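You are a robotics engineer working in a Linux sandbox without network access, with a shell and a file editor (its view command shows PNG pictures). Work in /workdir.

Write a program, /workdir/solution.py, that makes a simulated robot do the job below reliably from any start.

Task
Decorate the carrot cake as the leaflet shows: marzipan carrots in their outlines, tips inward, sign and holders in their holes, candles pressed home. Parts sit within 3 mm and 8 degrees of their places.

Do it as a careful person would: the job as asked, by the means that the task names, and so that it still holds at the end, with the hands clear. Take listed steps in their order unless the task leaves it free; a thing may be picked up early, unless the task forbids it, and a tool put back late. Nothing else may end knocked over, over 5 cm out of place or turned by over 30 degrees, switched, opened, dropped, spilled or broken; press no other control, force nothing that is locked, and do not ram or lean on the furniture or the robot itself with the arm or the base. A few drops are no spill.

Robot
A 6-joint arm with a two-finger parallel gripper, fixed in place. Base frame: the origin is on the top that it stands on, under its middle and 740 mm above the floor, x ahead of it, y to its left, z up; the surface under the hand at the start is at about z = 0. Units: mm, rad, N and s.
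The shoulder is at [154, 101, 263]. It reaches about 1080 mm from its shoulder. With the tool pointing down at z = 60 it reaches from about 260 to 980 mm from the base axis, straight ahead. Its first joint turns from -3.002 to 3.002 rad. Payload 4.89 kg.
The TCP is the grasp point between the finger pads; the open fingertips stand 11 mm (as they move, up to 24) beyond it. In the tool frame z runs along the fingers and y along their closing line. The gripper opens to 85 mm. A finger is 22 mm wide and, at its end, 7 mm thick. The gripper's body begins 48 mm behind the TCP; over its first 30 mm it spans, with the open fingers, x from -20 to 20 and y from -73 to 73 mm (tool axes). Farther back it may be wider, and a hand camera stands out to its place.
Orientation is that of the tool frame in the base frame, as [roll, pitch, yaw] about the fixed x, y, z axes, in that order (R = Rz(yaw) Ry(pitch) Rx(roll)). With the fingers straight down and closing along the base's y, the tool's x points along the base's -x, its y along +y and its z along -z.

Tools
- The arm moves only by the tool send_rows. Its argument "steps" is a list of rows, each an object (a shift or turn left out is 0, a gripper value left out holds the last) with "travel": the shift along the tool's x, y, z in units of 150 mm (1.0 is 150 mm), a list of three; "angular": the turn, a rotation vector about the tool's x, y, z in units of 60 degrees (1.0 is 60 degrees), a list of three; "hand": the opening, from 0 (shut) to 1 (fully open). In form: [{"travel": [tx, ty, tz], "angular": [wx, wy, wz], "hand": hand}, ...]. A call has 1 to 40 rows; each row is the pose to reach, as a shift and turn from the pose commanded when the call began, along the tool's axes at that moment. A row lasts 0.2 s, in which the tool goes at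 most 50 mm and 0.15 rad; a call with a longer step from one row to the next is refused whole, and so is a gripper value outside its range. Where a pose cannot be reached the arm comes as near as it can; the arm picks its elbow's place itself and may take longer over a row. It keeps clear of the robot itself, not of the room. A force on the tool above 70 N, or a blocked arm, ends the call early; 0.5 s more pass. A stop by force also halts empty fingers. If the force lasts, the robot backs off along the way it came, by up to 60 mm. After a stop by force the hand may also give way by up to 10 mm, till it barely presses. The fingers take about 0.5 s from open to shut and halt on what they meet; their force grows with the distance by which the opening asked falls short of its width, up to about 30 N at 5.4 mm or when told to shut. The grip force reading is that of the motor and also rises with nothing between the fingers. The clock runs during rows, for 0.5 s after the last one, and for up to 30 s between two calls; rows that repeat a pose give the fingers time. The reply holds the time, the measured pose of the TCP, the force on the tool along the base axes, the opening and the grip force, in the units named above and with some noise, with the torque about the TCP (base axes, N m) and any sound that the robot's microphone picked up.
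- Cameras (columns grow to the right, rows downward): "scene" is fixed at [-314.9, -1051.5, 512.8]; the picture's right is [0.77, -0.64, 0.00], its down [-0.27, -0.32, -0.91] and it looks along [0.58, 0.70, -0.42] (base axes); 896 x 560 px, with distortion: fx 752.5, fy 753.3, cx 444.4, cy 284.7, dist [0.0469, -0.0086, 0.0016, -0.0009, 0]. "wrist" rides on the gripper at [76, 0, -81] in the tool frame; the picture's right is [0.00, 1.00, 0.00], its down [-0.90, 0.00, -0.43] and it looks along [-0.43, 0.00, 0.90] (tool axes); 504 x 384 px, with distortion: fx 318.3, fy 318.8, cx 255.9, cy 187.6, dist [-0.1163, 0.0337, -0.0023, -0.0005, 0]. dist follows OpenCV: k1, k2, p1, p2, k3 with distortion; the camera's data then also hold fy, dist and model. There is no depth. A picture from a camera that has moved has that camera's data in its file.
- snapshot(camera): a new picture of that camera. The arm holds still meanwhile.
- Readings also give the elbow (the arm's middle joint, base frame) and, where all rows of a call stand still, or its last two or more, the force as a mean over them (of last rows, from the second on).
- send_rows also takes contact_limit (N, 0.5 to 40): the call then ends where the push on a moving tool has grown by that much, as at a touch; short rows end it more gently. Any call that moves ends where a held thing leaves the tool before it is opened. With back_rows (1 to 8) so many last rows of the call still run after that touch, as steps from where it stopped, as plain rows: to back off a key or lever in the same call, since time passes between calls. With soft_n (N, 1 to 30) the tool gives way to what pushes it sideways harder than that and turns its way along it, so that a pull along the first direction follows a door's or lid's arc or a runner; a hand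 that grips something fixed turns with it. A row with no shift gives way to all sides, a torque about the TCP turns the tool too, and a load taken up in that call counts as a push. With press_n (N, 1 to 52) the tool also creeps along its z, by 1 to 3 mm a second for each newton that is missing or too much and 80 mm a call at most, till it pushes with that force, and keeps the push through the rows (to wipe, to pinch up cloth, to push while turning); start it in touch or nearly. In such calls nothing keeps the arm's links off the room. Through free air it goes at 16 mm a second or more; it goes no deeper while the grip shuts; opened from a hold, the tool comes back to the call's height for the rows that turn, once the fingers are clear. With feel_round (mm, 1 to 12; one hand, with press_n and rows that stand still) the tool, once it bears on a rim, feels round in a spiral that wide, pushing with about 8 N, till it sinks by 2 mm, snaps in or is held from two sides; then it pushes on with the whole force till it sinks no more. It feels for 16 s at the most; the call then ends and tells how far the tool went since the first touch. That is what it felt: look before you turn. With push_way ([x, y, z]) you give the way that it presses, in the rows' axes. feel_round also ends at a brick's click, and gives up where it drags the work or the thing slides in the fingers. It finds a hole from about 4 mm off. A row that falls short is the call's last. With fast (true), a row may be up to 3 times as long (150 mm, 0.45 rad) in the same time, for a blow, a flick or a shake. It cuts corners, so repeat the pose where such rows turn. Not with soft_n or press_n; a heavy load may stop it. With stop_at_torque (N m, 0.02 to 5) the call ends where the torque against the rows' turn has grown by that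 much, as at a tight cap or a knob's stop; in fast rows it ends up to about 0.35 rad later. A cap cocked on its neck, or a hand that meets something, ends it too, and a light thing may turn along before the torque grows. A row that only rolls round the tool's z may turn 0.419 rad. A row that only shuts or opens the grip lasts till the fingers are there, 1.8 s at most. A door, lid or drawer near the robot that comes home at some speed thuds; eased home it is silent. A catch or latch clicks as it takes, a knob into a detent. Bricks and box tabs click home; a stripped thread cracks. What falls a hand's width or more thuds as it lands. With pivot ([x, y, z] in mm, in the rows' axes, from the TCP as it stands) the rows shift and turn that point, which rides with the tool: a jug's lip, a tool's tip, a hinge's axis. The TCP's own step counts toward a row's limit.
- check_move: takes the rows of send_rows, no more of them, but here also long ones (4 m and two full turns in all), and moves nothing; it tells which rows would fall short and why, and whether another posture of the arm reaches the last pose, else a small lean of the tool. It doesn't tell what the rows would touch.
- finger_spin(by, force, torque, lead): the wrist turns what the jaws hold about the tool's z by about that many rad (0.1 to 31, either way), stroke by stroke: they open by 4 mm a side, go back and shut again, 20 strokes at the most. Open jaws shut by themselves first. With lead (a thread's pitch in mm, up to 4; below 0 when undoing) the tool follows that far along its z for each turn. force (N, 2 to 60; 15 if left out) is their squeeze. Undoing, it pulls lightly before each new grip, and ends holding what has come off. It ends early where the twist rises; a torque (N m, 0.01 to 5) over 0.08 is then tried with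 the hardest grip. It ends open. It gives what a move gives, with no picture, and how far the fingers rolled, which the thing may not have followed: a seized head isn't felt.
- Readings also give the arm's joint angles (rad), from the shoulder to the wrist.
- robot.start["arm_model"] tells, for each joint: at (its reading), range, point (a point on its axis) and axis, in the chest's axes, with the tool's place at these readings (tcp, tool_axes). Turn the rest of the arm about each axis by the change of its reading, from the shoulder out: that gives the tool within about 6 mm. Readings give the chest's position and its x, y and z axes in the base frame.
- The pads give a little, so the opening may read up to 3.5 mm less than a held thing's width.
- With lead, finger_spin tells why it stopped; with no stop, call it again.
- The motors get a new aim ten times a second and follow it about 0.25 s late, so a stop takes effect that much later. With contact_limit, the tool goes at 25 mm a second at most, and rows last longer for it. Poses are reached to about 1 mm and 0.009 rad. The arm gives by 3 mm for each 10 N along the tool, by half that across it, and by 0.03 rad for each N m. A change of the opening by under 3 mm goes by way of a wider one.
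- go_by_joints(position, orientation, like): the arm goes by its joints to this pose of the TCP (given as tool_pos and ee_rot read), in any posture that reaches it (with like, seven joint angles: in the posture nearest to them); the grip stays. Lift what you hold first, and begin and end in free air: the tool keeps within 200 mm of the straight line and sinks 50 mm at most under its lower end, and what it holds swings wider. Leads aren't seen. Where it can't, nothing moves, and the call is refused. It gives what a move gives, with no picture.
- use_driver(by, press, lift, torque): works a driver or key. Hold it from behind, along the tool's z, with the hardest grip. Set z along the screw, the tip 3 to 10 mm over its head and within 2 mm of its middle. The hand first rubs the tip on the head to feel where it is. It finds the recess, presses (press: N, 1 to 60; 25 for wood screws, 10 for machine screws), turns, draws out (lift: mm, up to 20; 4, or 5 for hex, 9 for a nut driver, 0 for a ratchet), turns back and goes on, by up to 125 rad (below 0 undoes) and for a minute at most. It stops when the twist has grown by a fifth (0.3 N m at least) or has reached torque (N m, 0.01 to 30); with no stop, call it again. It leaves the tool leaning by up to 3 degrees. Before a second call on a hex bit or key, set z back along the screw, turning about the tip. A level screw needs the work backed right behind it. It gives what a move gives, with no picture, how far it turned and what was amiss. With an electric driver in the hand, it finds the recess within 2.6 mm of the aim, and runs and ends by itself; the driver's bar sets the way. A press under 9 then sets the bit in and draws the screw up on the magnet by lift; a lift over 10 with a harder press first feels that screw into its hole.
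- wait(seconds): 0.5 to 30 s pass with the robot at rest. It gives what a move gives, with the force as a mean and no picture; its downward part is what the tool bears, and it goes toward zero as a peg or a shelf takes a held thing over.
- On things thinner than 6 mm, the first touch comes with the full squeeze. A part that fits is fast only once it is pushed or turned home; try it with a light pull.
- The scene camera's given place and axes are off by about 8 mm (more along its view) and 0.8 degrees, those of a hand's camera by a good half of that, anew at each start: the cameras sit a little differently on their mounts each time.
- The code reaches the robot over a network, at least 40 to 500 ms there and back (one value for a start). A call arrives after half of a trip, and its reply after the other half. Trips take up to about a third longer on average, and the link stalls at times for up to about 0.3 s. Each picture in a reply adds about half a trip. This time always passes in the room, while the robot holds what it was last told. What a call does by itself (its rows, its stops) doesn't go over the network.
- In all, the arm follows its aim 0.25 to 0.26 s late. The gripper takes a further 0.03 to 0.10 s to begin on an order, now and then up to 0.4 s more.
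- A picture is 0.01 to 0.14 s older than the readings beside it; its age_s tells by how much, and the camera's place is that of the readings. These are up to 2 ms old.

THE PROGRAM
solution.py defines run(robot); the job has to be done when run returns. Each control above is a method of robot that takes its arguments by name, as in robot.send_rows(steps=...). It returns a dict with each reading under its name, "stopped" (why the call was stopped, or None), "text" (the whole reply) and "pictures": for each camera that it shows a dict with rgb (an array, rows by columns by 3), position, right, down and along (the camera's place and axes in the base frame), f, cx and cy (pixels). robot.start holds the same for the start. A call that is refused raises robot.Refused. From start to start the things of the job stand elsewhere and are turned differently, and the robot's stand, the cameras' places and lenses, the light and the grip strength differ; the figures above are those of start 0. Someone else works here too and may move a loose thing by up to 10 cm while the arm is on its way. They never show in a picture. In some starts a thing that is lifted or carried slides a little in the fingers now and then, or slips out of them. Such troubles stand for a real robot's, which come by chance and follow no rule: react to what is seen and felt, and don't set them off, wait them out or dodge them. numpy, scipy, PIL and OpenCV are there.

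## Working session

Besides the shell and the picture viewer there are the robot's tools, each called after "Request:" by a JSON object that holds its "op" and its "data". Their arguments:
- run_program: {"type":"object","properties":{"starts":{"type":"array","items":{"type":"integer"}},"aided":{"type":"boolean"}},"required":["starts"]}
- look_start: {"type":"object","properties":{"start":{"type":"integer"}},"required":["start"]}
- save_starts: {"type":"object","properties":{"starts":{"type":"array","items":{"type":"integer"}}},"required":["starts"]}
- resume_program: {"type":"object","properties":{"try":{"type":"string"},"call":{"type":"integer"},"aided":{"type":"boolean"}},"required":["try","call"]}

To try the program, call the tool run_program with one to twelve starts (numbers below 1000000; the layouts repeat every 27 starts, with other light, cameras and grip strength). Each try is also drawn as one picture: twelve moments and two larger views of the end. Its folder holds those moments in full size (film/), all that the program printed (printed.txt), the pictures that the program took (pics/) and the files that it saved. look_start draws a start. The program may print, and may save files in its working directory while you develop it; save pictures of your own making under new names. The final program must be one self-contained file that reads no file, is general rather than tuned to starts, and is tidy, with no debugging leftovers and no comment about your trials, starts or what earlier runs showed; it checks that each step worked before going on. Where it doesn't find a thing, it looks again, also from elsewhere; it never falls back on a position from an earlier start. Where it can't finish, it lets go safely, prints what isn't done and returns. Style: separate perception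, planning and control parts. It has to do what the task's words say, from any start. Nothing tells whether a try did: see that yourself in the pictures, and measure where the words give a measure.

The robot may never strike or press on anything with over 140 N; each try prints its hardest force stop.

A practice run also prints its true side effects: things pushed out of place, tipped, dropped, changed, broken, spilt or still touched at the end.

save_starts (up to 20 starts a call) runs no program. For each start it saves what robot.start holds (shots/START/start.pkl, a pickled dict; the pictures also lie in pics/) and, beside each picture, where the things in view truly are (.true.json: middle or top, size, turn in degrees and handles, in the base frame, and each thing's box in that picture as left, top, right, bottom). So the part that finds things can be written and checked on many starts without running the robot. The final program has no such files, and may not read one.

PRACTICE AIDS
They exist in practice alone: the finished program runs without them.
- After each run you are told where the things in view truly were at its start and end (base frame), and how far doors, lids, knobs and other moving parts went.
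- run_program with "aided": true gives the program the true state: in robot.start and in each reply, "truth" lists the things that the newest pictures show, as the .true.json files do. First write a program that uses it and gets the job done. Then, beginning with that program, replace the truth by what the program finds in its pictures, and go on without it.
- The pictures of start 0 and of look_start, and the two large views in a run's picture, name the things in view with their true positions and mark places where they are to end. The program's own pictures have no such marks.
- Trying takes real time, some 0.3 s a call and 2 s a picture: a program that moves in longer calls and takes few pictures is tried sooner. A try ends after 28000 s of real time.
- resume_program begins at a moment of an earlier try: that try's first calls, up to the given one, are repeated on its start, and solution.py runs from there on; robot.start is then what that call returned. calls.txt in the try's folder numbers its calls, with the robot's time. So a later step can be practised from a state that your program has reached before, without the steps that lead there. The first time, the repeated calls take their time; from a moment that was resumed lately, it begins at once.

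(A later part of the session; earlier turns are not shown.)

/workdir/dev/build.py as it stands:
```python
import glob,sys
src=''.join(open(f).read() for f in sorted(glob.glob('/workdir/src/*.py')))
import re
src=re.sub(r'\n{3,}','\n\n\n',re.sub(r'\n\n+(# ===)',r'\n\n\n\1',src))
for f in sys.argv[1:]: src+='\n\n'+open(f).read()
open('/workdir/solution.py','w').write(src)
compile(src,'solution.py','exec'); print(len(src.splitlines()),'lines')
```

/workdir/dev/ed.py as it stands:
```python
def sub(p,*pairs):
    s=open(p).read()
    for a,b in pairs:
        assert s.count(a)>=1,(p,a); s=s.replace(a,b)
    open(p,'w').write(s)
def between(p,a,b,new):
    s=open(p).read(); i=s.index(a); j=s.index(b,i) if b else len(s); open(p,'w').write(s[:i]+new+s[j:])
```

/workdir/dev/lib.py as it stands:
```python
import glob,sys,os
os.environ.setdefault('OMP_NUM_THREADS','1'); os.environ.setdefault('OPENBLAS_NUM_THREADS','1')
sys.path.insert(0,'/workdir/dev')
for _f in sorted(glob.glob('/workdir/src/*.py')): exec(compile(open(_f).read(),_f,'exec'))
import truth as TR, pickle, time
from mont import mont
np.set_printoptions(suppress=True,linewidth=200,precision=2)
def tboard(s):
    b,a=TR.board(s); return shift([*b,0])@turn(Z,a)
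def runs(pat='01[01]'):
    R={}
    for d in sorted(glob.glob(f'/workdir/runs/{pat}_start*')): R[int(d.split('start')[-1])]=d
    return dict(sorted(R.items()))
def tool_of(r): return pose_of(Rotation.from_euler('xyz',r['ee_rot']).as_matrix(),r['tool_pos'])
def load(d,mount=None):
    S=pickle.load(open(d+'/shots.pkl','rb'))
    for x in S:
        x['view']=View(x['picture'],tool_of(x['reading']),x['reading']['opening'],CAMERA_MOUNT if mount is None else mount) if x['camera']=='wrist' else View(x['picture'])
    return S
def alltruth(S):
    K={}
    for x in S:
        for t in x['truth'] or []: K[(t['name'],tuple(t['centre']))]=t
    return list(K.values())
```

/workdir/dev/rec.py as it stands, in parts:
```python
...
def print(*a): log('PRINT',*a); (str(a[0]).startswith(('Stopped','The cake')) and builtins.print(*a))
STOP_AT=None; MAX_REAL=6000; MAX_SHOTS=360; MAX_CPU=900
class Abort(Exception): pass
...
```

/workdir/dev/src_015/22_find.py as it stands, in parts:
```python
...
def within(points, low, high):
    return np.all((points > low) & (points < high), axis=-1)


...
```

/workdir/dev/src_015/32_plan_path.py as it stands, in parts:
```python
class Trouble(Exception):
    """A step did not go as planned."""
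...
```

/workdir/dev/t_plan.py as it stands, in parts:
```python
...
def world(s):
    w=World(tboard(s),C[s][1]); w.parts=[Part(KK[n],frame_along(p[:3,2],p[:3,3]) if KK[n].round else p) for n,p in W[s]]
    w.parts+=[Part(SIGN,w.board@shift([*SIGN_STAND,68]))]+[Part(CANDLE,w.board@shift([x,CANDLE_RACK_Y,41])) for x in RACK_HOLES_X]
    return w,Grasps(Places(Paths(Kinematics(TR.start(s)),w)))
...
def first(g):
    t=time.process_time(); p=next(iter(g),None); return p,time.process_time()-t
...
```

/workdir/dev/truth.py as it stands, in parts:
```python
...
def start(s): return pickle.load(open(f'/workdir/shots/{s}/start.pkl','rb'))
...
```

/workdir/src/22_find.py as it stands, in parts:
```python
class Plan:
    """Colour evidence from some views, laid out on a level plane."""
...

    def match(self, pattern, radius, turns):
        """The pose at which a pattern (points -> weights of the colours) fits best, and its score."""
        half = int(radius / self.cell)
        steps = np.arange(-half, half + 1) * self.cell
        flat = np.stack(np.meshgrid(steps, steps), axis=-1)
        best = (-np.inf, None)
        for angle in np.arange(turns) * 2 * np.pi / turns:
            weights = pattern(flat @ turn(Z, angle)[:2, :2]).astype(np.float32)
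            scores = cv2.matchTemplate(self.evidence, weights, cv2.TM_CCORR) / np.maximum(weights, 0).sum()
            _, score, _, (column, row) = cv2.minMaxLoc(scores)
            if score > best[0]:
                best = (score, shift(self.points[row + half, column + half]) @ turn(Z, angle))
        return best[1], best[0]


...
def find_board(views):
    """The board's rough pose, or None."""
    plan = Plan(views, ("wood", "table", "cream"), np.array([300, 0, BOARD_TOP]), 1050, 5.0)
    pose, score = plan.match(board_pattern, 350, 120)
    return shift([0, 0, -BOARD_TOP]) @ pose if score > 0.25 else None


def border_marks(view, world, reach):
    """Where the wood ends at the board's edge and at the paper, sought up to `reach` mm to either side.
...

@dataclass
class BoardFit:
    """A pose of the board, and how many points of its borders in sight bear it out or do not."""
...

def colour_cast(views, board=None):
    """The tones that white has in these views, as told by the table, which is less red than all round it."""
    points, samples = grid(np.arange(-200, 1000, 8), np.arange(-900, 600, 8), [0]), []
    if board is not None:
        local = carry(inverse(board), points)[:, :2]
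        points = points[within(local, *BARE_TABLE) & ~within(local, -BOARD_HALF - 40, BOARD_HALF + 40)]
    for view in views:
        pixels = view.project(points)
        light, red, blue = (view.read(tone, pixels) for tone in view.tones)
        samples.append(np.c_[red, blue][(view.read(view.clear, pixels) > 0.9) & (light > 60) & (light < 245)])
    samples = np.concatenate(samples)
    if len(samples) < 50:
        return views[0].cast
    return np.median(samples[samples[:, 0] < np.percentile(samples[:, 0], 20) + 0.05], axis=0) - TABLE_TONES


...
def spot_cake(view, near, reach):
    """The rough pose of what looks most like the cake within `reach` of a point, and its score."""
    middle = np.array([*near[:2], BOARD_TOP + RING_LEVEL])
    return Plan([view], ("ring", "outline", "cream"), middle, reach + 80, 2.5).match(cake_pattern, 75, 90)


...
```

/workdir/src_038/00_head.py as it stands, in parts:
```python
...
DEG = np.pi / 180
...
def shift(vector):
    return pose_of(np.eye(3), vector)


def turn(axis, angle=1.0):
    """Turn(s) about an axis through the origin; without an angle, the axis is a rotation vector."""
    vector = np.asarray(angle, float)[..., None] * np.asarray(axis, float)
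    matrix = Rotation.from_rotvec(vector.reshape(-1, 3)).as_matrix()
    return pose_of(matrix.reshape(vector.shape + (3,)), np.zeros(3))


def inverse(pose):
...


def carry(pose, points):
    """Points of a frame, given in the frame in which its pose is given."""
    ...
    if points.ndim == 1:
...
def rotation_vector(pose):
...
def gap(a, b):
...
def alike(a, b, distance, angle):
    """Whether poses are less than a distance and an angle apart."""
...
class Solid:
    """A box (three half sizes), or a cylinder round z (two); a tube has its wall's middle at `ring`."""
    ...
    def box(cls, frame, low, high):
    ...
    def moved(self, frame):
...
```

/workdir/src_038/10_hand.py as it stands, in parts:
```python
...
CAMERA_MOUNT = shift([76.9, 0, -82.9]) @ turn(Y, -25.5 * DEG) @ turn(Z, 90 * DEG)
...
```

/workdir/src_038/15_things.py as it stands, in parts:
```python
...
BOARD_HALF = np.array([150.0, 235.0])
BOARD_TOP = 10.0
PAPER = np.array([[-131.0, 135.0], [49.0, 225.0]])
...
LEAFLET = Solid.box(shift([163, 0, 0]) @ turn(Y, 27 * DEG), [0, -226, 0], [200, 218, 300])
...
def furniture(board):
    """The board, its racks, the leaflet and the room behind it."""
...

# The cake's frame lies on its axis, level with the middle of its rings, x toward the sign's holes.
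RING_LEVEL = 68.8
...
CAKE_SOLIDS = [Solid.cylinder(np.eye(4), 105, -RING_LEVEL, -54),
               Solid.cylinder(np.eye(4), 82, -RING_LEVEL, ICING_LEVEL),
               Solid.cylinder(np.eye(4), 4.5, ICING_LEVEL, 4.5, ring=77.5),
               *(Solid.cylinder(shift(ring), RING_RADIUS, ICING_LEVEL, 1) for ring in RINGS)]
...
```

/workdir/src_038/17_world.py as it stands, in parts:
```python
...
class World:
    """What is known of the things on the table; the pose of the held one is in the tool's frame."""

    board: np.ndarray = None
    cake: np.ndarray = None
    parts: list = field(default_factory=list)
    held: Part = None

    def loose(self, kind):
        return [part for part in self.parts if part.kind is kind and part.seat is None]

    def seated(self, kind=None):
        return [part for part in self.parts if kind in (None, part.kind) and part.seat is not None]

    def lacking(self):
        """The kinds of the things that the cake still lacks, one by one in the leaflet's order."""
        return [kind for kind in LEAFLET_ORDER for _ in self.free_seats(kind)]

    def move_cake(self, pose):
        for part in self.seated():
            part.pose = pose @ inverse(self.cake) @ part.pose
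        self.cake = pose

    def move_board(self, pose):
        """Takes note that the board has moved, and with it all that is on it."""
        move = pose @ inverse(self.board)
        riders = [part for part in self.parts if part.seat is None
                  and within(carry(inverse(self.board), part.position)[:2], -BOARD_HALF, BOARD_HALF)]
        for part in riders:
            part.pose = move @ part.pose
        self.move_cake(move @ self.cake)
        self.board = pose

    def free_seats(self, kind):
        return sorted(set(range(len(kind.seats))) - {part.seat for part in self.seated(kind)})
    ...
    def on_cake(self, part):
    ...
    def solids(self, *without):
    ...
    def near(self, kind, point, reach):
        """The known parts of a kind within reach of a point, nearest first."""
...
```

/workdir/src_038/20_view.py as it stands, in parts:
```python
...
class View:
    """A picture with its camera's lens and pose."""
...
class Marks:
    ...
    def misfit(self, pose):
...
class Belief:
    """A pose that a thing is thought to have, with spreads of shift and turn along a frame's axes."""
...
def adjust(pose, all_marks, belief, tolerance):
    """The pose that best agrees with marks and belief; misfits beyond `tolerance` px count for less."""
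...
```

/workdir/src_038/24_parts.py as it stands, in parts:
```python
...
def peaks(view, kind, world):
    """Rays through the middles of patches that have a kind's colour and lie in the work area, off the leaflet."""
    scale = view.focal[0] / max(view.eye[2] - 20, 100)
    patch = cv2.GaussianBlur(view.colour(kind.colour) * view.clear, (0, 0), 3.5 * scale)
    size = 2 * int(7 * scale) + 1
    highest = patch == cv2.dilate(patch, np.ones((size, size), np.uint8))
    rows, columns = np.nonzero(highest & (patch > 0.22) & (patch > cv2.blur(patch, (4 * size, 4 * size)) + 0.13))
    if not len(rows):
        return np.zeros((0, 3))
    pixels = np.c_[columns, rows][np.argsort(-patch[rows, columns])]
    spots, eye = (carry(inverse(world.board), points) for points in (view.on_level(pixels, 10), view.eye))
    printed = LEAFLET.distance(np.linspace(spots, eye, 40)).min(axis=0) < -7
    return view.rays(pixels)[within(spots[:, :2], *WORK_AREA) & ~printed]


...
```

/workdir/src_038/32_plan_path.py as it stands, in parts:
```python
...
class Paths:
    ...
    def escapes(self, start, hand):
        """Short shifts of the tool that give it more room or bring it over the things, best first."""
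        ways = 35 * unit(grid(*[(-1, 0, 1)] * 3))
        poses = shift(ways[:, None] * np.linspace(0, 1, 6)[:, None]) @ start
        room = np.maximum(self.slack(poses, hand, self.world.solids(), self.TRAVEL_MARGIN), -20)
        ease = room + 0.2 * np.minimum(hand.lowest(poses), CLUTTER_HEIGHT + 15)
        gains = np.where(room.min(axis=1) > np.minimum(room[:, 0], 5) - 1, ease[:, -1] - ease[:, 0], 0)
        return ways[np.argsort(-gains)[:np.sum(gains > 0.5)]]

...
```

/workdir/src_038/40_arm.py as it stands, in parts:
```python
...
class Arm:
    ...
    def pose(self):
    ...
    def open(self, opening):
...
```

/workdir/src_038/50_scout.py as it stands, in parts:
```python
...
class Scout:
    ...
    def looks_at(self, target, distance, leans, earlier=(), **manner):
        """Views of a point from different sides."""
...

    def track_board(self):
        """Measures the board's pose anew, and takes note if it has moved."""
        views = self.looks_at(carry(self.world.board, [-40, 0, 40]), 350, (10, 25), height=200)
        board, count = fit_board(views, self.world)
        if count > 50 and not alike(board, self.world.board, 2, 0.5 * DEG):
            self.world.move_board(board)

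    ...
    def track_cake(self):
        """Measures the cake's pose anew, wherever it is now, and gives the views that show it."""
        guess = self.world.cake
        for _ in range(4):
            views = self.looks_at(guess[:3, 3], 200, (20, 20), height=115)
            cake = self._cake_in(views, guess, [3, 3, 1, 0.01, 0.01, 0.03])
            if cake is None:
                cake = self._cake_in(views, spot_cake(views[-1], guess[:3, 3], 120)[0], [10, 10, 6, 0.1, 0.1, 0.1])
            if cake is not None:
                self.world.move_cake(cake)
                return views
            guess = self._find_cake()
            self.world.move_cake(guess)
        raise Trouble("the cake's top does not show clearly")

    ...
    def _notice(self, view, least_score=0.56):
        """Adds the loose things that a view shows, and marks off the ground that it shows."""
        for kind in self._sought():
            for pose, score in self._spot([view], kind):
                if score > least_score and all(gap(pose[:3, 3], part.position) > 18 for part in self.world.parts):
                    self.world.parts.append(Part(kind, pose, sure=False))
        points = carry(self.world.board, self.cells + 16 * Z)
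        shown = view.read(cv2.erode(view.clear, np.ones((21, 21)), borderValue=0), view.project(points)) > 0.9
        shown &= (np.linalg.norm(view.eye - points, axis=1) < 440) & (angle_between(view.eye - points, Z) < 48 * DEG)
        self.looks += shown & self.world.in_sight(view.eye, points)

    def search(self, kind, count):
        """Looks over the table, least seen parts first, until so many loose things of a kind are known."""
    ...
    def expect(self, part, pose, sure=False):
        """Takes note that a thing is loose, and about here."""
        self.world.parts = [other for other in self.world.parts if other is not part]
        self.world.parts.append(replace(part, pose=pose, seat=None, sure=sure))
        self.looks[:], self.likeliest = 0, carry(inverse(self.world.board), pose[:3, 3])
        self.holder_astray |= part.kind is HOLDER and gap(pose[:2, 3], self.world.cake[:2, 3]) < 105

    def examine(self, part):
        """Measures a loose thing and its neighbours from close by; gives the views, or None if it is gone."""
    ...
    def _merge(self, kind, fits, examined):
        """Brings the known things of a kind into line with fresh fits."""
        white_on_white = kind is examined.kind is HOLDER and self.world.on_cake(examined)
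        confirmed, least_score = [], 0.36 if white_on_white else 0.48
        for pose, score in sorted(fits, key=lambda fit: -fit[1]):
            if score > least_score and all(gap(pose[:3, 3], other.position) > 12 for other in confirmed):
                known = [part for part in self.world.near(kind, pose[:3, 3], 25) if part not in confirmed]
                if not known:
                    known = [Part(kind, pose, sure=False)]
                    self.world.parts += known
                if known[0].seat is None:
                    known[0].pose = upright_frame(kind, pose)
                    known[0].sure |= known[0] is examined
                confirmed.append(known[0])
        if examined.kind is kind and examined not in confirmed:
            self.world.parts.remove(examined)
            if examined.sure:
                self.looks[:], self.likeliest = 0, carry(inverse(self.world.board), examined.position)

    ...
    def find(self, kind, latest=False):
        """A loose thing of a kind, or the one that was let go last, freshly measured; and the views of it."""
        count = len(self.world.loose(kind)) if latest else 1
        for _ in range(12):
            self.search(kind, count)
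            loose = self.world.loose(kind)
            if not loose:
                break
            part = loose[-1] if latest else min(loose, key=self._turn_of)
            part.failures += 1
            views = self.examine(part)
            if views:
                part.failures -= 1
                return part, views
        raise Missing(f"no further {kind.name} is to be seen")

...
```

```bash
cd /workdir && cat > dev/e.py <<'EOF'
from ed import *
sub('src/22_find.py',('''    def match(self, pattern, radius, turns):
        """The pose at which a pattern (points -> weights of the colours) fits best, and its score."""''','''    def match(self, pattern, radius, angles):
        """The pose at which a pattern (points -> weights of the colours) fits best, and its score."""'''),
('for angle in np.arange(turns) * 2 * np.pi / turns:','for angle in angles:'),
('plan.match(board_pattern, 350, 120)','plan.match(board_pattern, 350, np.arange(0, 360, 3) * DEG)'),
('''    return Plan([view], ("ring", "outline", "cream"), middle, reach + 80, 2.5).match(cake_pattern, 75, 90)''',
'''    plan = Plan([view], ("ring", "outline", "cream"), middle, reach + 80, 2.5)
    return plan.match(cake_pattern, 75, np.arange(0, 360, 4) * DEG)'''))
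between('src/22_find.py','@dataclass\nclass BoardFit','def colour_cast','''def border_pattern(points):
    """Weights of wood to both sides of the board's edge and of the paper's."""
    def wood(grown):
        return within(points, -BOARD_HALF - grown, BOARD_HALF + grown) * 1.0 - within(points, *PAPER - [[-grown], [grown]])

    return (2 * wood(0) - wood(-9) - wood(9))[..., None]


def fit_board(views, world):
    """The board's pose within some 15 cm of the believed one, or None if the views bear none out."""
    plan = Plan(views, ["wood"], carry(world.board, BOARD_TOP * Z), 450, 3.0)
    rough = plan.match(border_pattern, 290, rotation_vector(world.board)[2] + np.arange(-15, 16) * DEG)[0]
    trial = World(shift(-BOARD_TOP * Z) @ rough, world.cake)
    belief = Belief(trial.board, [15, 15, 0.01, 1e-5, 1e-5, 0.03])
    for reach in (12, 8, 6, 4):
        found, sought = zip(*(border_marks(view, trial, reach) for view in views))
        trial.board = adjust(trial.board, [*chain(*found)], belief, reach / 5)
    hits = sum(np.sum(np.abs(marks.misfit(trial.board)) < 3) for marks in chain(*found))
    return trial.board, hits, sum(sought)


''')
EOF
./py dev/e.py; cat > dev/t_board.py <<'EOF'
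from t_exam import *
import time
F=pickle.load(open('dev/first.pkl','rb')); rng=np.random.default_rng(0)
for k,(run,S) in F.items():
    T={t['name']:t for x in S for t in x['truth'] or []}; tb=T['cake board']; true=shift([*tb['centre'][:2],0])@turn(Z,(tb['yaw']+90)*DEG)
    def V(x,mount):
        p=dict(x['picture']); 
        if p['rgb'].ndim<3: p['rgb']=cv2.imdecode(p['rgb'],1)
        return View(p,tool_of(x['reading']),x['reading']['opening'],mount)
    x=[x for x in S if x['tag']=='_find_board'][-1]; v=V(x,CAMERA_MOUNT); v.cast=colour_cast([v],x['board'])
    def summary(views,guess,cake):
        t=time.time(); b,h,n=fit_board(views,World(guess,cake)); t=time.time()-t
        return f"e{gap(b[:2,3],true[:2,3]):5.1f} {np.degrees(rotation_vector(inverse(true)@b))[2]:4.1f} {h:3d} {h/n:.2f} {t:.1f}s"
    Vs=[V(y,S[-1]['mount']) for y in S[:-1] if y['camera']=='wrist']
    for u in Vs: u.cast=S[-1]['cast']
    print(k[5:].rjust(4),summary([v],x['board'],None),'|',summary(Vs,S[-1]['board'],S[-1]['cake']),'|',summary(Vs[-5:],S[-1]['board']@shift([40,70,0]),S[-1]['cake']),flush=True)
EOF
./py dev/t_board.py
```

```text
  12 e  7.8 -0.9  65 0.46 0.2s | e  1.2  0.2 214 0.59 0.4s | e  1.2  0.2 167 0.67 0.3s
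   0 e  9.9 -0.2 109 0.60 0.2s | e  0.7  0.2 426 0.73 0.4s | e  0.4  0.1 256 0.65 0.3s
  28 e  4.7 -0.1  67 0.60 0.2s | e  0.9 -0.2 324 0.61 0.4s | e  1.0 -0.2 256 0.62 0.3s
  30 e  2.1 -0.3 101 0.64 0.2s | e  0.1 -0.1 371 0.63 0.3s | e  0.2 -0.1 261 0.60 0.3s
  20 e  3.8 -0.2  68 0.54 0.2s | e  0.5  0.0 276 0.57 0.4s | e  1.5 -0.2 195 0.54 0.3s
  62 e  4.6  0.2 106 0.73 0.2s | e  1.3 -0.0 284 0.65 0.3s | e  1.1 -0.0 170 0.55 0.3s
   7 e  4.1 -0.5  45 0.34 0.2s | e  0.4  0.2 336 0.64 0.3s | e  0.9  0.2 243 0.64 0.3s
   8 e  1.0 -0.1  99 0.67 0.2s | e  2.1 -0.3 241 0.58 0.3s | e  1.9 -0.3 132 0.46 0.3s
 105 e  2.1  0.3 116 0.81 0.2s | e  1.1 -0.1 341 0.70 0.4s | e  1.1 -0.1 235 0.68 0.3s
   2 e  4.5  0.3 125 0.72 0.2s | e  0.8  0.4 329 0.66 0.4s | e  1.0  0.3 198 0.60 0.3s
  40 e  4.9  0.0 126 0.65 0.3s | e  1.1  0.0 420 0.70 0.4s | e  1.7  0.0 263 0.64 0.3s
  16 e  3.1 -0.3 122 0.72 0.2s | e  1.2 -0.1 356 0.66 0.4s | e  1.1 -0.1 239 0.64 0.3s
 163 e 18.5 -0.1  71 0.46 0.2s | e  0.9  0.1 390 0.75 0.4s | e  0.8  0.1 270 0.74 0.3s
  35 e  7.7 -1.5  66 0.46 0.2s | e  1.3  0.4 240 0.56 0.3s | e  1.5  0.4 158 0.52 0.3s
  37 e  5.8  0.3 104 0.64 0.2s | e  0.8  0.1 595 0.70 0.5s | e  0.8  0.1 143 0.64 0.3s
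  64 e 11.5 -0.8  95 0.50 0.2s | e  0.9  0.2 248 0.64 0.3s | e  1.2  0.2 109 0.50 0.3s
   9 e  2.6 -0.1 112 0.60 0.2s | e  0.7  0.1 337 0.77 0.4s | e  0.9  0.1 200 0.73 0.3s
  14 e  3.6 -0.3 132 0.76 0.3s | e  0.7 -0.0 334 0.66 0.4s | e  0.9 -0.0 191 0.58 0.3s
  36 e  6.4 -0.6 106 0.63 0.2s | e  1.2  0.1 399 0.73 0.4s | e  1.1  0.2 186 0.63 0.3s
1010 e  4.5  0.3  92 0.77 0.2s | e  0.4 -0.4 357 0.68 0.4s | e  0.6 -0.5 268 0.66 0.3s
```

```bash
cd /workdir && grep -n "LEAFLET\b\|furniture(\|fit_board" src/*.py | cut -c1-170; sed -n '/^class Solid/,$p' src/00_head.py; sed -n '/^def alike/,+5p;/^def within/,+3p' src/*.py
```

```text
src/15_things.py:16:LEAFLET = Solid.box(shift([163, 0, 0]) @ turn(Y, 27 * DEG), [0, -226, 0], [200, 218, 300])
src/15_things.py:20:def furniture(board):
src/15_things.py:26:            LEAFLET.moved(board),
src/17_world.py:84:        board = [] if self.board is None else furniture(self.board)
src/22_find.py:79:def fit_board(views, world):
src/24_parts.py:84:    printed = LEAFLET.distance(np.linspace(spots, eye, 40)).min(axis=0) < -7
src/50_scout.py:111:        self.world.board = fit_board(views, self.world)[0]
src/50_scout.py:124:                    self.world.board, count = fit_board([view], self.world)
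src/50_scout.py:137:        board, count = fit_board(views, self.world)
src/50_scout.py:255:        walls = [CAKE_SOLIDS[1].moved(self.world.cake), LEAFLET.moved(self.world.board), ROBOT_STAND[1]]
class Solid:
    """A box (three half sizes), or a cylinder round z (two); a tube has its wall's middle at `ring`."""

    pose: np.ndarray
    half: np.ndarray
    ring: float = 0.0

    @classmethod
    def box(cls, frame, low, high):
        return cls(frame @ shift(np.add(low, high) / 2), np.subtract(high, low) / 2)

    @classmethod
    def cylinder(cls, frame, radius, low, high, ring=0.0):
        return cls(frame @ shift([0, 0, (low + high) / 2]), np.array([radius, (high - low) / 2]), ring)

    def moved(self, frame):
        return Solid(frame @ self.pose, self.half, self.ring)

    def points(self):
        """A few points all over the surface."""
        if len(self.half) == 3:
            return carry(self.pose, grid(*[(-1, 0, 1)] * 3) * self.half)
        return carry(self.pose, np.concatenate([circle(self.half[0], end * self.half[1], 8) for end in (-1, 0, 1)]))

    def distance(self, points):
        """Signed distance of points from the surface."""
        local = self.pose[:3, :3].T @ points.reshape(-1, 3).T - (self.pose[:3, 3] @ self.pose[:3, :3])[:, None]
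        if len(self.half) == 2:
            local = np.stack([np.sqrt(local[0] ** 2 + local[1] ** 2) - self.ring, local[2]])
        over = np.abs(local) - self.half[:, None]
        outside = np.sqrt(np.sum(np.maximum(over, 0) ** 2, axis=0))
        return (outside + np.minimum(over.max(axis=0), 0)).reshape(points.shape[:-1])


def clearance(solids, clouds, most, radii=0.0):
    """How far each cloud of points (or of spheres) keeps from all solids, cut off at `most`."""
    flat = clouds.reshape(-1, *clouds.shape[-2:])
    middles = (flat[:, 0] + flat[:, -1] + flat[:, flat.shape[1] // 2]) / 3
    reach = np.max(np.linalg.norm(flat - middles[:, None], axis=-1) + radii, axis=-1)
    least = np.full(len(flat), float(most))
    for solid in solids:
        near = solid.distance(middles) - reach < least
        if near.any():
            least[near] = np.minimum(least[near], (solid.distance(flat[near]) - radii).min(axis=-1))
    return least.reshape(clouds.shape[:-2])
def within(points, low, high):
    return np.all((points > low) & (points < high), axis=-1)


def alike(a, b, distance, angle):
    """Whether poses are less than a distance and an angle apart."""
    trace = np.sum(a[..., :3, :3] * b[..., :3, :3], axis=(-1, -2))
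    return (np.linalg.norm((a - b)[..., :3, 3], axis=-1) < distance) & (trace > 1 + 2 * np.cos(angle))
```

```bash
cd /workdir && cat > dev/e.py <<'EOF'
from ed import *
between('src/15_things.py','def furniture(board):',"# The cake's frame",'''def furniture(board, room):
    """The board and its racks; and, in the frame that the board had at first, the leaflet and the wall behind it."""
    return [Solid.box(board, [*-BOARD_HALF, -20], [*BOARD_HALF, BOARD_TOP]),
            Solid.box(board, [-121, -165, 0], [76, -135, 31]),
            Solid.box(board, [-121, -225, 0], [76, -195, 22]),
            Solid.box(board, [82, 145, 0], [112, 215, 26]),
            LEAFLET.moved(room),
            Solid.box(room, [355, -1500, 0], [600, 1500, 1500]),
            Solid.box(room, [135, -1500, 620], [600, 1500, 1500])]


''')
sub('src/17_world.py',('''    held: Part = None

''','''    held: Part = None
    first_board: np.ndarray = None

    @property
    def room(self):
        """The frame of what stays where it is when the board moves."""
        return self.board if self.first_board is None else self.first_board

'''),
('''    def move_cake(self, pose):
        for part in self.seated():
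            part.pose = pose @ inverse(self.cake) @ part.pose
        self.cake = pose
''','''    def move_cake(self, pose):
        """Takes note that the cake has moved, and with it things that may have been taken for loose ones since."""
        for part in self.seated():
            part.pose = pose @ inverse(self.cake) @ part.pose
            twins = [other for other in self.near(part.kind, part.position, 10) if not other.sure]
            self.parts = [other for other in self.parts if other not in twins]
        self.cake = pose
'''),
('''        self.board = pose

''','''        self.first_board, self.board = self.room, pose

'''),
('furniture(self.board)','furniture(self.board, self.room)'))
sub('src/24_parts.py',('spots, eye = (carry(inverse(world.board), points)','spots, eye = (carry(inverse(world.room), points)'))
sub('src/22_find.py',('    return trial.board, hits, sum(sought)\n','    return trial.board if hits > max(30, 0.3 * sum(sought)) else None\n'),
('''        return within(points, -BOARD_HALF - grown, BOARD_HALF + grown) * 1.0 - within(points, *PAPER - [[-grown], [grown]])
''','''        paper = within(points, PAPER[0] + grown, PAPER[1] - grown)
        return 1.0 * (within(points, -BOARD_HALF - grown, BOARD_HALF + grown) & ~paper)
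'''))
sub('src/32_plan_path.py',('self.world.solids(), self.TRAVEL_MARGIN), -20)','self.world.solids(), self.TRAVEL_MARGIN), -200)'))
sub('src/50_scout.py',('''        self.world.board = fit_board(views, self.world)[0]
''','''        self.world.board = self._board_in(views)
'''),
('''                    self.world.board, count = fit_board([view], self.world)
                    if count > 30:
''','''                    self.world.board = fit_board([view], self.world)
                    if self.world.board is not None:
'''),
('''    def track_board(self):
        """Measures the board's pose anew, and takes note if it has moved."""
        views = self.looks_at(carry(self.world.board, [-40, 0, 40]), 350, (10, 25), height=200)
        board, count = fit_board(views, self.world)
        if count > 50 and not alike(board, self.world.board, 2, 0.5 * DEG):
''','''    def _board_in(self, views):
        """The board's pose by some views, and by wider ones if those do not do."""
        board = fit_board(views, self.world) if views else None
        if board is None:
            wide = self.looks_at(carry(self.world.board, [-40, 0, 40]), 350, (10, 25), height=200)
            board = fit_board(views + wide, self.world)
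        if board is None:
            raise Trouble("the board's edges do not show clearly")
        return board

    def track_board(self):
        """Measures the board's pose anew, and takes note if it has moved."""
        board = self._board_in([])
        if not alike(board, self.world.board, 2, 0.5 * DEG):
'''),
('''        """Measures the cake's pose anew, wherever it is now, and gives the views that show it."""
        guess = self.world.cake
''','''        """Measures the cake's pose anew, and the board's if the cake has moved; gives the views of the cake."""
        earlier = guess = self.world.cake
'''),
('''            if cake is not None:
                self.world.move_cake(cake)
''','''            if cake is not None:
                if not alike(cake, earlier, 4, 2 * DEG):
                    with suppress(Trouble):
                        self.track_board()
                self.world.move_cake(cake)
'''),
('''        points = carry(self.world.board, self.cells + 16 * Z)
        shown''','''        points = carry(self.world.room, self.cells + 16 * Z)
        shown'''),
('''        points = carry(self.world.board, self.cells + 16 * Z)
        walls = [CAKE_SOLIDS[1].moved(self.world.cake), LEAFLET.moved(self.world.board)''','''        points = carry(self.world.room, self.cells + 16 * Z)
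        walls = [CAKE_SOLIDS[1].moved(self.world.cake), LEAFLET.moved(self.world.room)'''),
('0, carry(inverse(self.world.board), pose[:3, 3])','0, carry(inverse(self.world.room), pose[:3, 3])'),
('0, carry(inverse(self.world.board), examined.position)','0, carry(inverse(self.world.room), examined.position)'),
('''        for _ in range(12):
            self.search(kind, count)
            loose = self.world.loose(kind)
            if not loose:
                break
            part = loose[-1] if latest else min(loose, key=self._turn_of)
            part.failures += 1
            views = self.examine(part)
            if views:
                part.failures -= 1
                return part, views
''','''        for attempt in range(12):
            self.search(kind, count)
            loose = self.world.loose(kind)
            if not loose:
                break
            part = loose[-1] if latest else min(loose, key=self._turn_of)
            part.failures += 1
            if self.world.on_cake(part) and not part.sure:
                self.track_cake()
            views = part in self.world.parts and self.examine(part)
            if views:
                part.failures -= 1
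                return part, views
            if attempt % 3 == 1:
                self.track_board()
'''))
EOF
./py dev/e.py; grep -n "world.board\|World(" src/*.py | cut -c1-190 | grep -v 50_scout; cat > dev/t_board2.py <<'EOF'
from lib import *
import glob,json
for run in sorted(glob.glob('runs/038_*')):
    def load(f):
        j=json.load(open(f[:-4]+'.json')); j['rgb']=cv2.imread(f)[...,::-1]; return j
    sc=View(load(run+'/pics/000_scene.png')); rough=find_board([sc])
    Vs=[]
    for f in sorted(glob.glob(run+'/pics/*_wrist.png'))[1:7]:
        p=load(f); Vs.append(View(p,View(p).camera@inverse(CAMERA_MOUNT),85,CAMERA_MOUNT))
    if rough is None: print(run,'no rough'); continue
    c=colour_cast(Vs[:1],rough)
    for v in Vs: v.cast=c
    a=fit_board(Vs[:1],World(rough)); b=fit_board(Vs,World(rough if a is None else a))
    print(run[-4:],*[None if x is None else (x[:2,3].round().tolist(),round(np.degrees(rotation_vector(x)[2]))) for x in (rough,a,b)],flush=True)
EOF
./py dev/t_board2.py
```

```text
src/22_find.py:57:        points[:, 2] -= step_down * (dot(carry(inverse(world.board), view.eye) - points, outward) > 0)
src/22_find.py:58:        pixels = view.project(carry(world.board, points[:, None] + outward[:, None] * steps[:, None]))
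src/22_find.py:63:        placed = carry(world.board, points)
src/22_find.py:66:        normals = normals_in(view, placed, directions @ world.board[:3, :3].T)
src/22_find.py:67:        marks.append(Marks(view, points[seen], view.project(carry(world.board, found))[seen], normals[seen]))
src/22_find.py:82:    plan = Plan(views, ["wood"], carry(world.board, BOARD_TOP * Z), 450, 3.0)
src/22_find.py:83:    rough = plan.match(border_pattern, 290, rotation_vector(world.board)[2] + np.arange(-15, 16) * DEG)[0]
src/22_find.py:84:    trial = World(shift(-BOARD_TOP * Z) @ rough, world.cake)
src/34_plan_grasp.py:146:        spots = carry(self.world.board, np.c_[flat, BOARD_TOP * within(flat, 40 - BOARD_HALF, BOARD_HALF - 40)])
src/34_plan_grasp.py:337:        ways = np.concatenate([circle(length, count=16) for length in lengths]) @ self.world.board[:3, :3].T
src/60_hands.py:219:        self.world = World()
1000 ([225.0, -480.0], 3) ([257.0, -465.0], 0) ([259.0, -466.0], 0)
1001 ([325.0, -410.0], -3) ([312.0, -419.0], 0) ([312.0, -419.0], 0)
1002 ([520.0, -145.0], 45) ([518.0, -144.0], 45) ([522.0, -151.0], 46)
1003 ([515.0, -135.0], 45) ([516.0, -147.0], 45) ([521.0, -148.0], 45)
1004 ([320.0, -415.0], -3) ([310.0, -415.0], -1) None
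1005 ([245.0, -470.0], 0) ([260.0, -471.0], 0) ([260.0, -471.0], 0)
1006 ([515.0, -155.0], 45) ([516.0, -149.0], 45) ([515.0, -150.0], 45)
1007 ([470.0, -350.0], -87) ([483.0, -312.0], -90) ([483.0, -313.0], -90)
1008 ([195.0, -500.0], 0) ([207.0, -468.0], 1) ([207.0, -468.0], 1)
1009 ([300.0, -375.0], 0) ([315.0, -365.0], 0) ([313.0, -364.0], 0)
1010 ([475.0, -300.0], 45) ([449.0, -224.0], 45) ([448.0, -223.0], 45)
1011 ([490.0, -305.0], -87) ([474.0, -313.0], -90) ([475.0, -314.0], -90)
```

```bash
cd /workdir && cat > dev/e.py <<'EOF'
from ed import *
sub('src/22_find.py',('''        found, sought = zip(*(border_marks(view, trial, reach) for view in views))
        trial.board = adjust(trial.board, [*chain(*found)], belief, reach / 5)
    hits = sum(np.sum(np.abs(marks.misfit(trial.board)) < 3) for marks in chain(*found))
    return trial.board if hits > max(30, 0.3 * sum(sought)) else None
''','''        marks = [some for view in views for some in border_marks(view, trial, reach)[0]]
        trial.board = adjust(trial.board, marks, belief, reach / 5)
    found, sought = zip(*(border_marks(view, trial, 8) for view in views))
    hits = sum(len(some.points) for some in chain(*found))
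    return trial.board if hits > max(30, 0.3 * sum(sought)) else None
'''))
sub('src/50_scout.py',('if self.world.on_cake(part) and not part.sure:','if self.world.on_cake(part) and not (part.sure or latest):'))
EOF
./py dev/e.py; sed -i 's/^    return trial.board if hits/    print(hits,round(hits\/sum(sought),2),end=" ")\n&/' src/22_find.py; ./py dev/t_board2.py; sed -i 's/b,h,n=fit_board(views,World(guess,cake))/h=n=1; b=fit_board(views,World(guess,cake))/' dev/t_board.py; ./py dev/t_board.py | cut -c1-34; sed -i '/print(hits/d' src/22_find.py; sed -i 's/MAX_SHOTS=360/MAX_SHOTS=260/' dev/rec.py; ./py dev/build.py; ./py dev/lint.py; ./py dev/build.py dev/rec.py
```

```text
182 0.98 456 0.76 1000 ([225.0, -480.0], 3) ([257.0, -465.0], 0) ([259.0, -466.0], 0)
151 0.89 448 0.78 1001 ([325.0, -410.0], -3) ([312.0, -419.0], 0) ([312.0, -419.0], 0)
111 0.87 432 0.78 1002 ([520.0, -145.0], 45) ([518.0, -144.0], 45) ([522.0, -151.0], 46)
116 0.86 397 0.71 1003 ([515.0, -135.0], 45) ([516.0, -147.0], 45) ([521.0, -148.0], 45)
137 0.92 434 0.77 1004 ([320.0, -415.0], -3) ([310.0, -415.0], -1) ([311.0, -420.0], 0)
147 0.9 468 0.81 1005 ([245.0, -470.0], 0) ([260.0, -471.0], 0) ([260.0, -471.0], 0)
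139 0.89 319 0.55 1006 ([515.0, -155.0], 45) ([516.0, -149.0], 45) ([515.0, -150.0], 45)
40 0.66 399 0.57 1007 ([470.0, -350.0], -87) ([483.0, -312.0], -90) ([483.0, -313.0], -90)
163 0.85 425 0.7 1008 ([195.0, -500.0], 0) ([207.0, -468.0], 1) ([207.0, -468.0], 1)
143 0.86 352 0.93 1009 ([300.0, -375.0], 0) ([315.0, -365.0], 0) ([313.0, -364.0], 0)
112 0.95 403 0.74 1010 ([475.0, -300.0], 45) ([449.0, -224.0], 45) ([448.0, -223.0], 45)
118 0.83 340 0.62 1011 ([490.0, -305.0], -87) ([474.0, -313.0], -90) ([475.0, -314.0], -90)
117 0.82 327 0.91 217 0.88   12 e 
123 0.68 529 0.94 351 0.92    0 e 
103 0.93 435 0.87 327 0.85   28 e 
132 0.85 513 0.89 377 0.9   30 e  
112 0.93 413 0.88 292 0.84   20 e 
118 0.82 398 0.93 282 0.92   62 e 
115 0.88 454 0.89 330 0.89    7 e 
124 0.84 364 0.9 237 0.85    8 e  
137 0.97 445 0.93 307 0.91  105 e 
153 0.89 430 0.88 278 0.87    2 e 
178 0.95 509 0.87 333 0.84   40 e 
152 0.92 474 0.89 320 0.87   16 e 
123 0.8 459 0.91 320 0.9  163 e 18
111 0.77 361 0.86 245 0.82   35 e 
141 0.88 774 0.92 186 0.85   37 e 
143 0.76 363 0.96 200 0.95   64 e 
143 0.76 399 0.93 244 0.91    9 e 
160 0.94 451 0.91 287 0.89   14 e 
134 0.82 478 0.9 244 0.86   36 e  
112 0.95 452 0.89 345 0.88 1010 e 
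2698 lines
unused: ['_', '__init__']
long []
blank3 []
sect []
2792 lines
```

```bash
cd /workdir && sed -i 's/0.3 \* sum(sought)/0.5 * sum(sought)/' src/22_find.py && ./py dev/build.py dev/rec.py && ls shots/105 shots/105/pics; cat > dev/t_scene.py <<'EOF'
from lib import *
import glob,json,os
E=[]
for d in sorted(glob.glob('shots/*'),key=lambda d:int(d.split('/')[1]))[int(sys.argv[1])::2]:
    if int(d.split('/')[1])<int(sys.argv[2]): continue
    st=pickle.load(open(d+'/start.pkl','rb')); f=glob.glob(d+'/**/*scene*.true.json',recursive=True)[0]; J=json.load(open(f)); J=J if isinstance(J,list) else J['things']
    tb=[t for t in J if t['name']=='cake board']
    b=find_board([View(st['pictures']['scene'])])
    if b is None or not tb: print(d[6:],'none' if b is None else 'notruth',end=' | '); continue
    tb=tb[0]; true=shift([*tb['centre'][:2],0])@turn(Z,(tb['yaw']+90)*DEG); e=inverse(true)@b; a=np.degrees(rotation_vector(e)[2]); E.append(np.linalg.norm(e[:2,3]))
    if E[-1]>55 or abs(a)>6: print(d[6:],e[:2,3].round(),round(a),end=' | ')
print(len(E),np.percentile(E,[50,90,100]).round())
EOF
(./py dev/t_scene.py 0 0 > /tmp/a.txt & ./py dev/t_scene.py 1 0 > /tmp/b.txt; wait); cat /tmp/a.txt /tmp/b.txt
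```

```text
2792 lines
shots/105:
pics
start.pkl

shots/105/pics:
000_scene.json
000_scene.png
000_scene.true.json
000_wrist.json
000_wrist.png
000_wrist.true.json
0 notruth | 8 notruth | 18 notruth | 20 [-47. -30.] 0 | 47 notruth | 101 notruth | 111 notruth | 117 notruth | 119 notruth | 131 notruth | 133 notruth | 135 notruth | 137 notruth | 139 notruth | 143 notruth | 157 notruth | 159 notruth | 165 notruth | 167 notruth | 175 notruth | 177 notruth | 34 [20. 37. 56.]
1 notruth | 17 notruth | 100 notruth | 104 notruth | 112 notruth | 120 notruth | 122 notruth | 128 notruth | 130 notruth | 142 notruth | 146 notruth | 148 notruth | 154 notruth | 178 notruth | 40 [16. 37. 49.]
```

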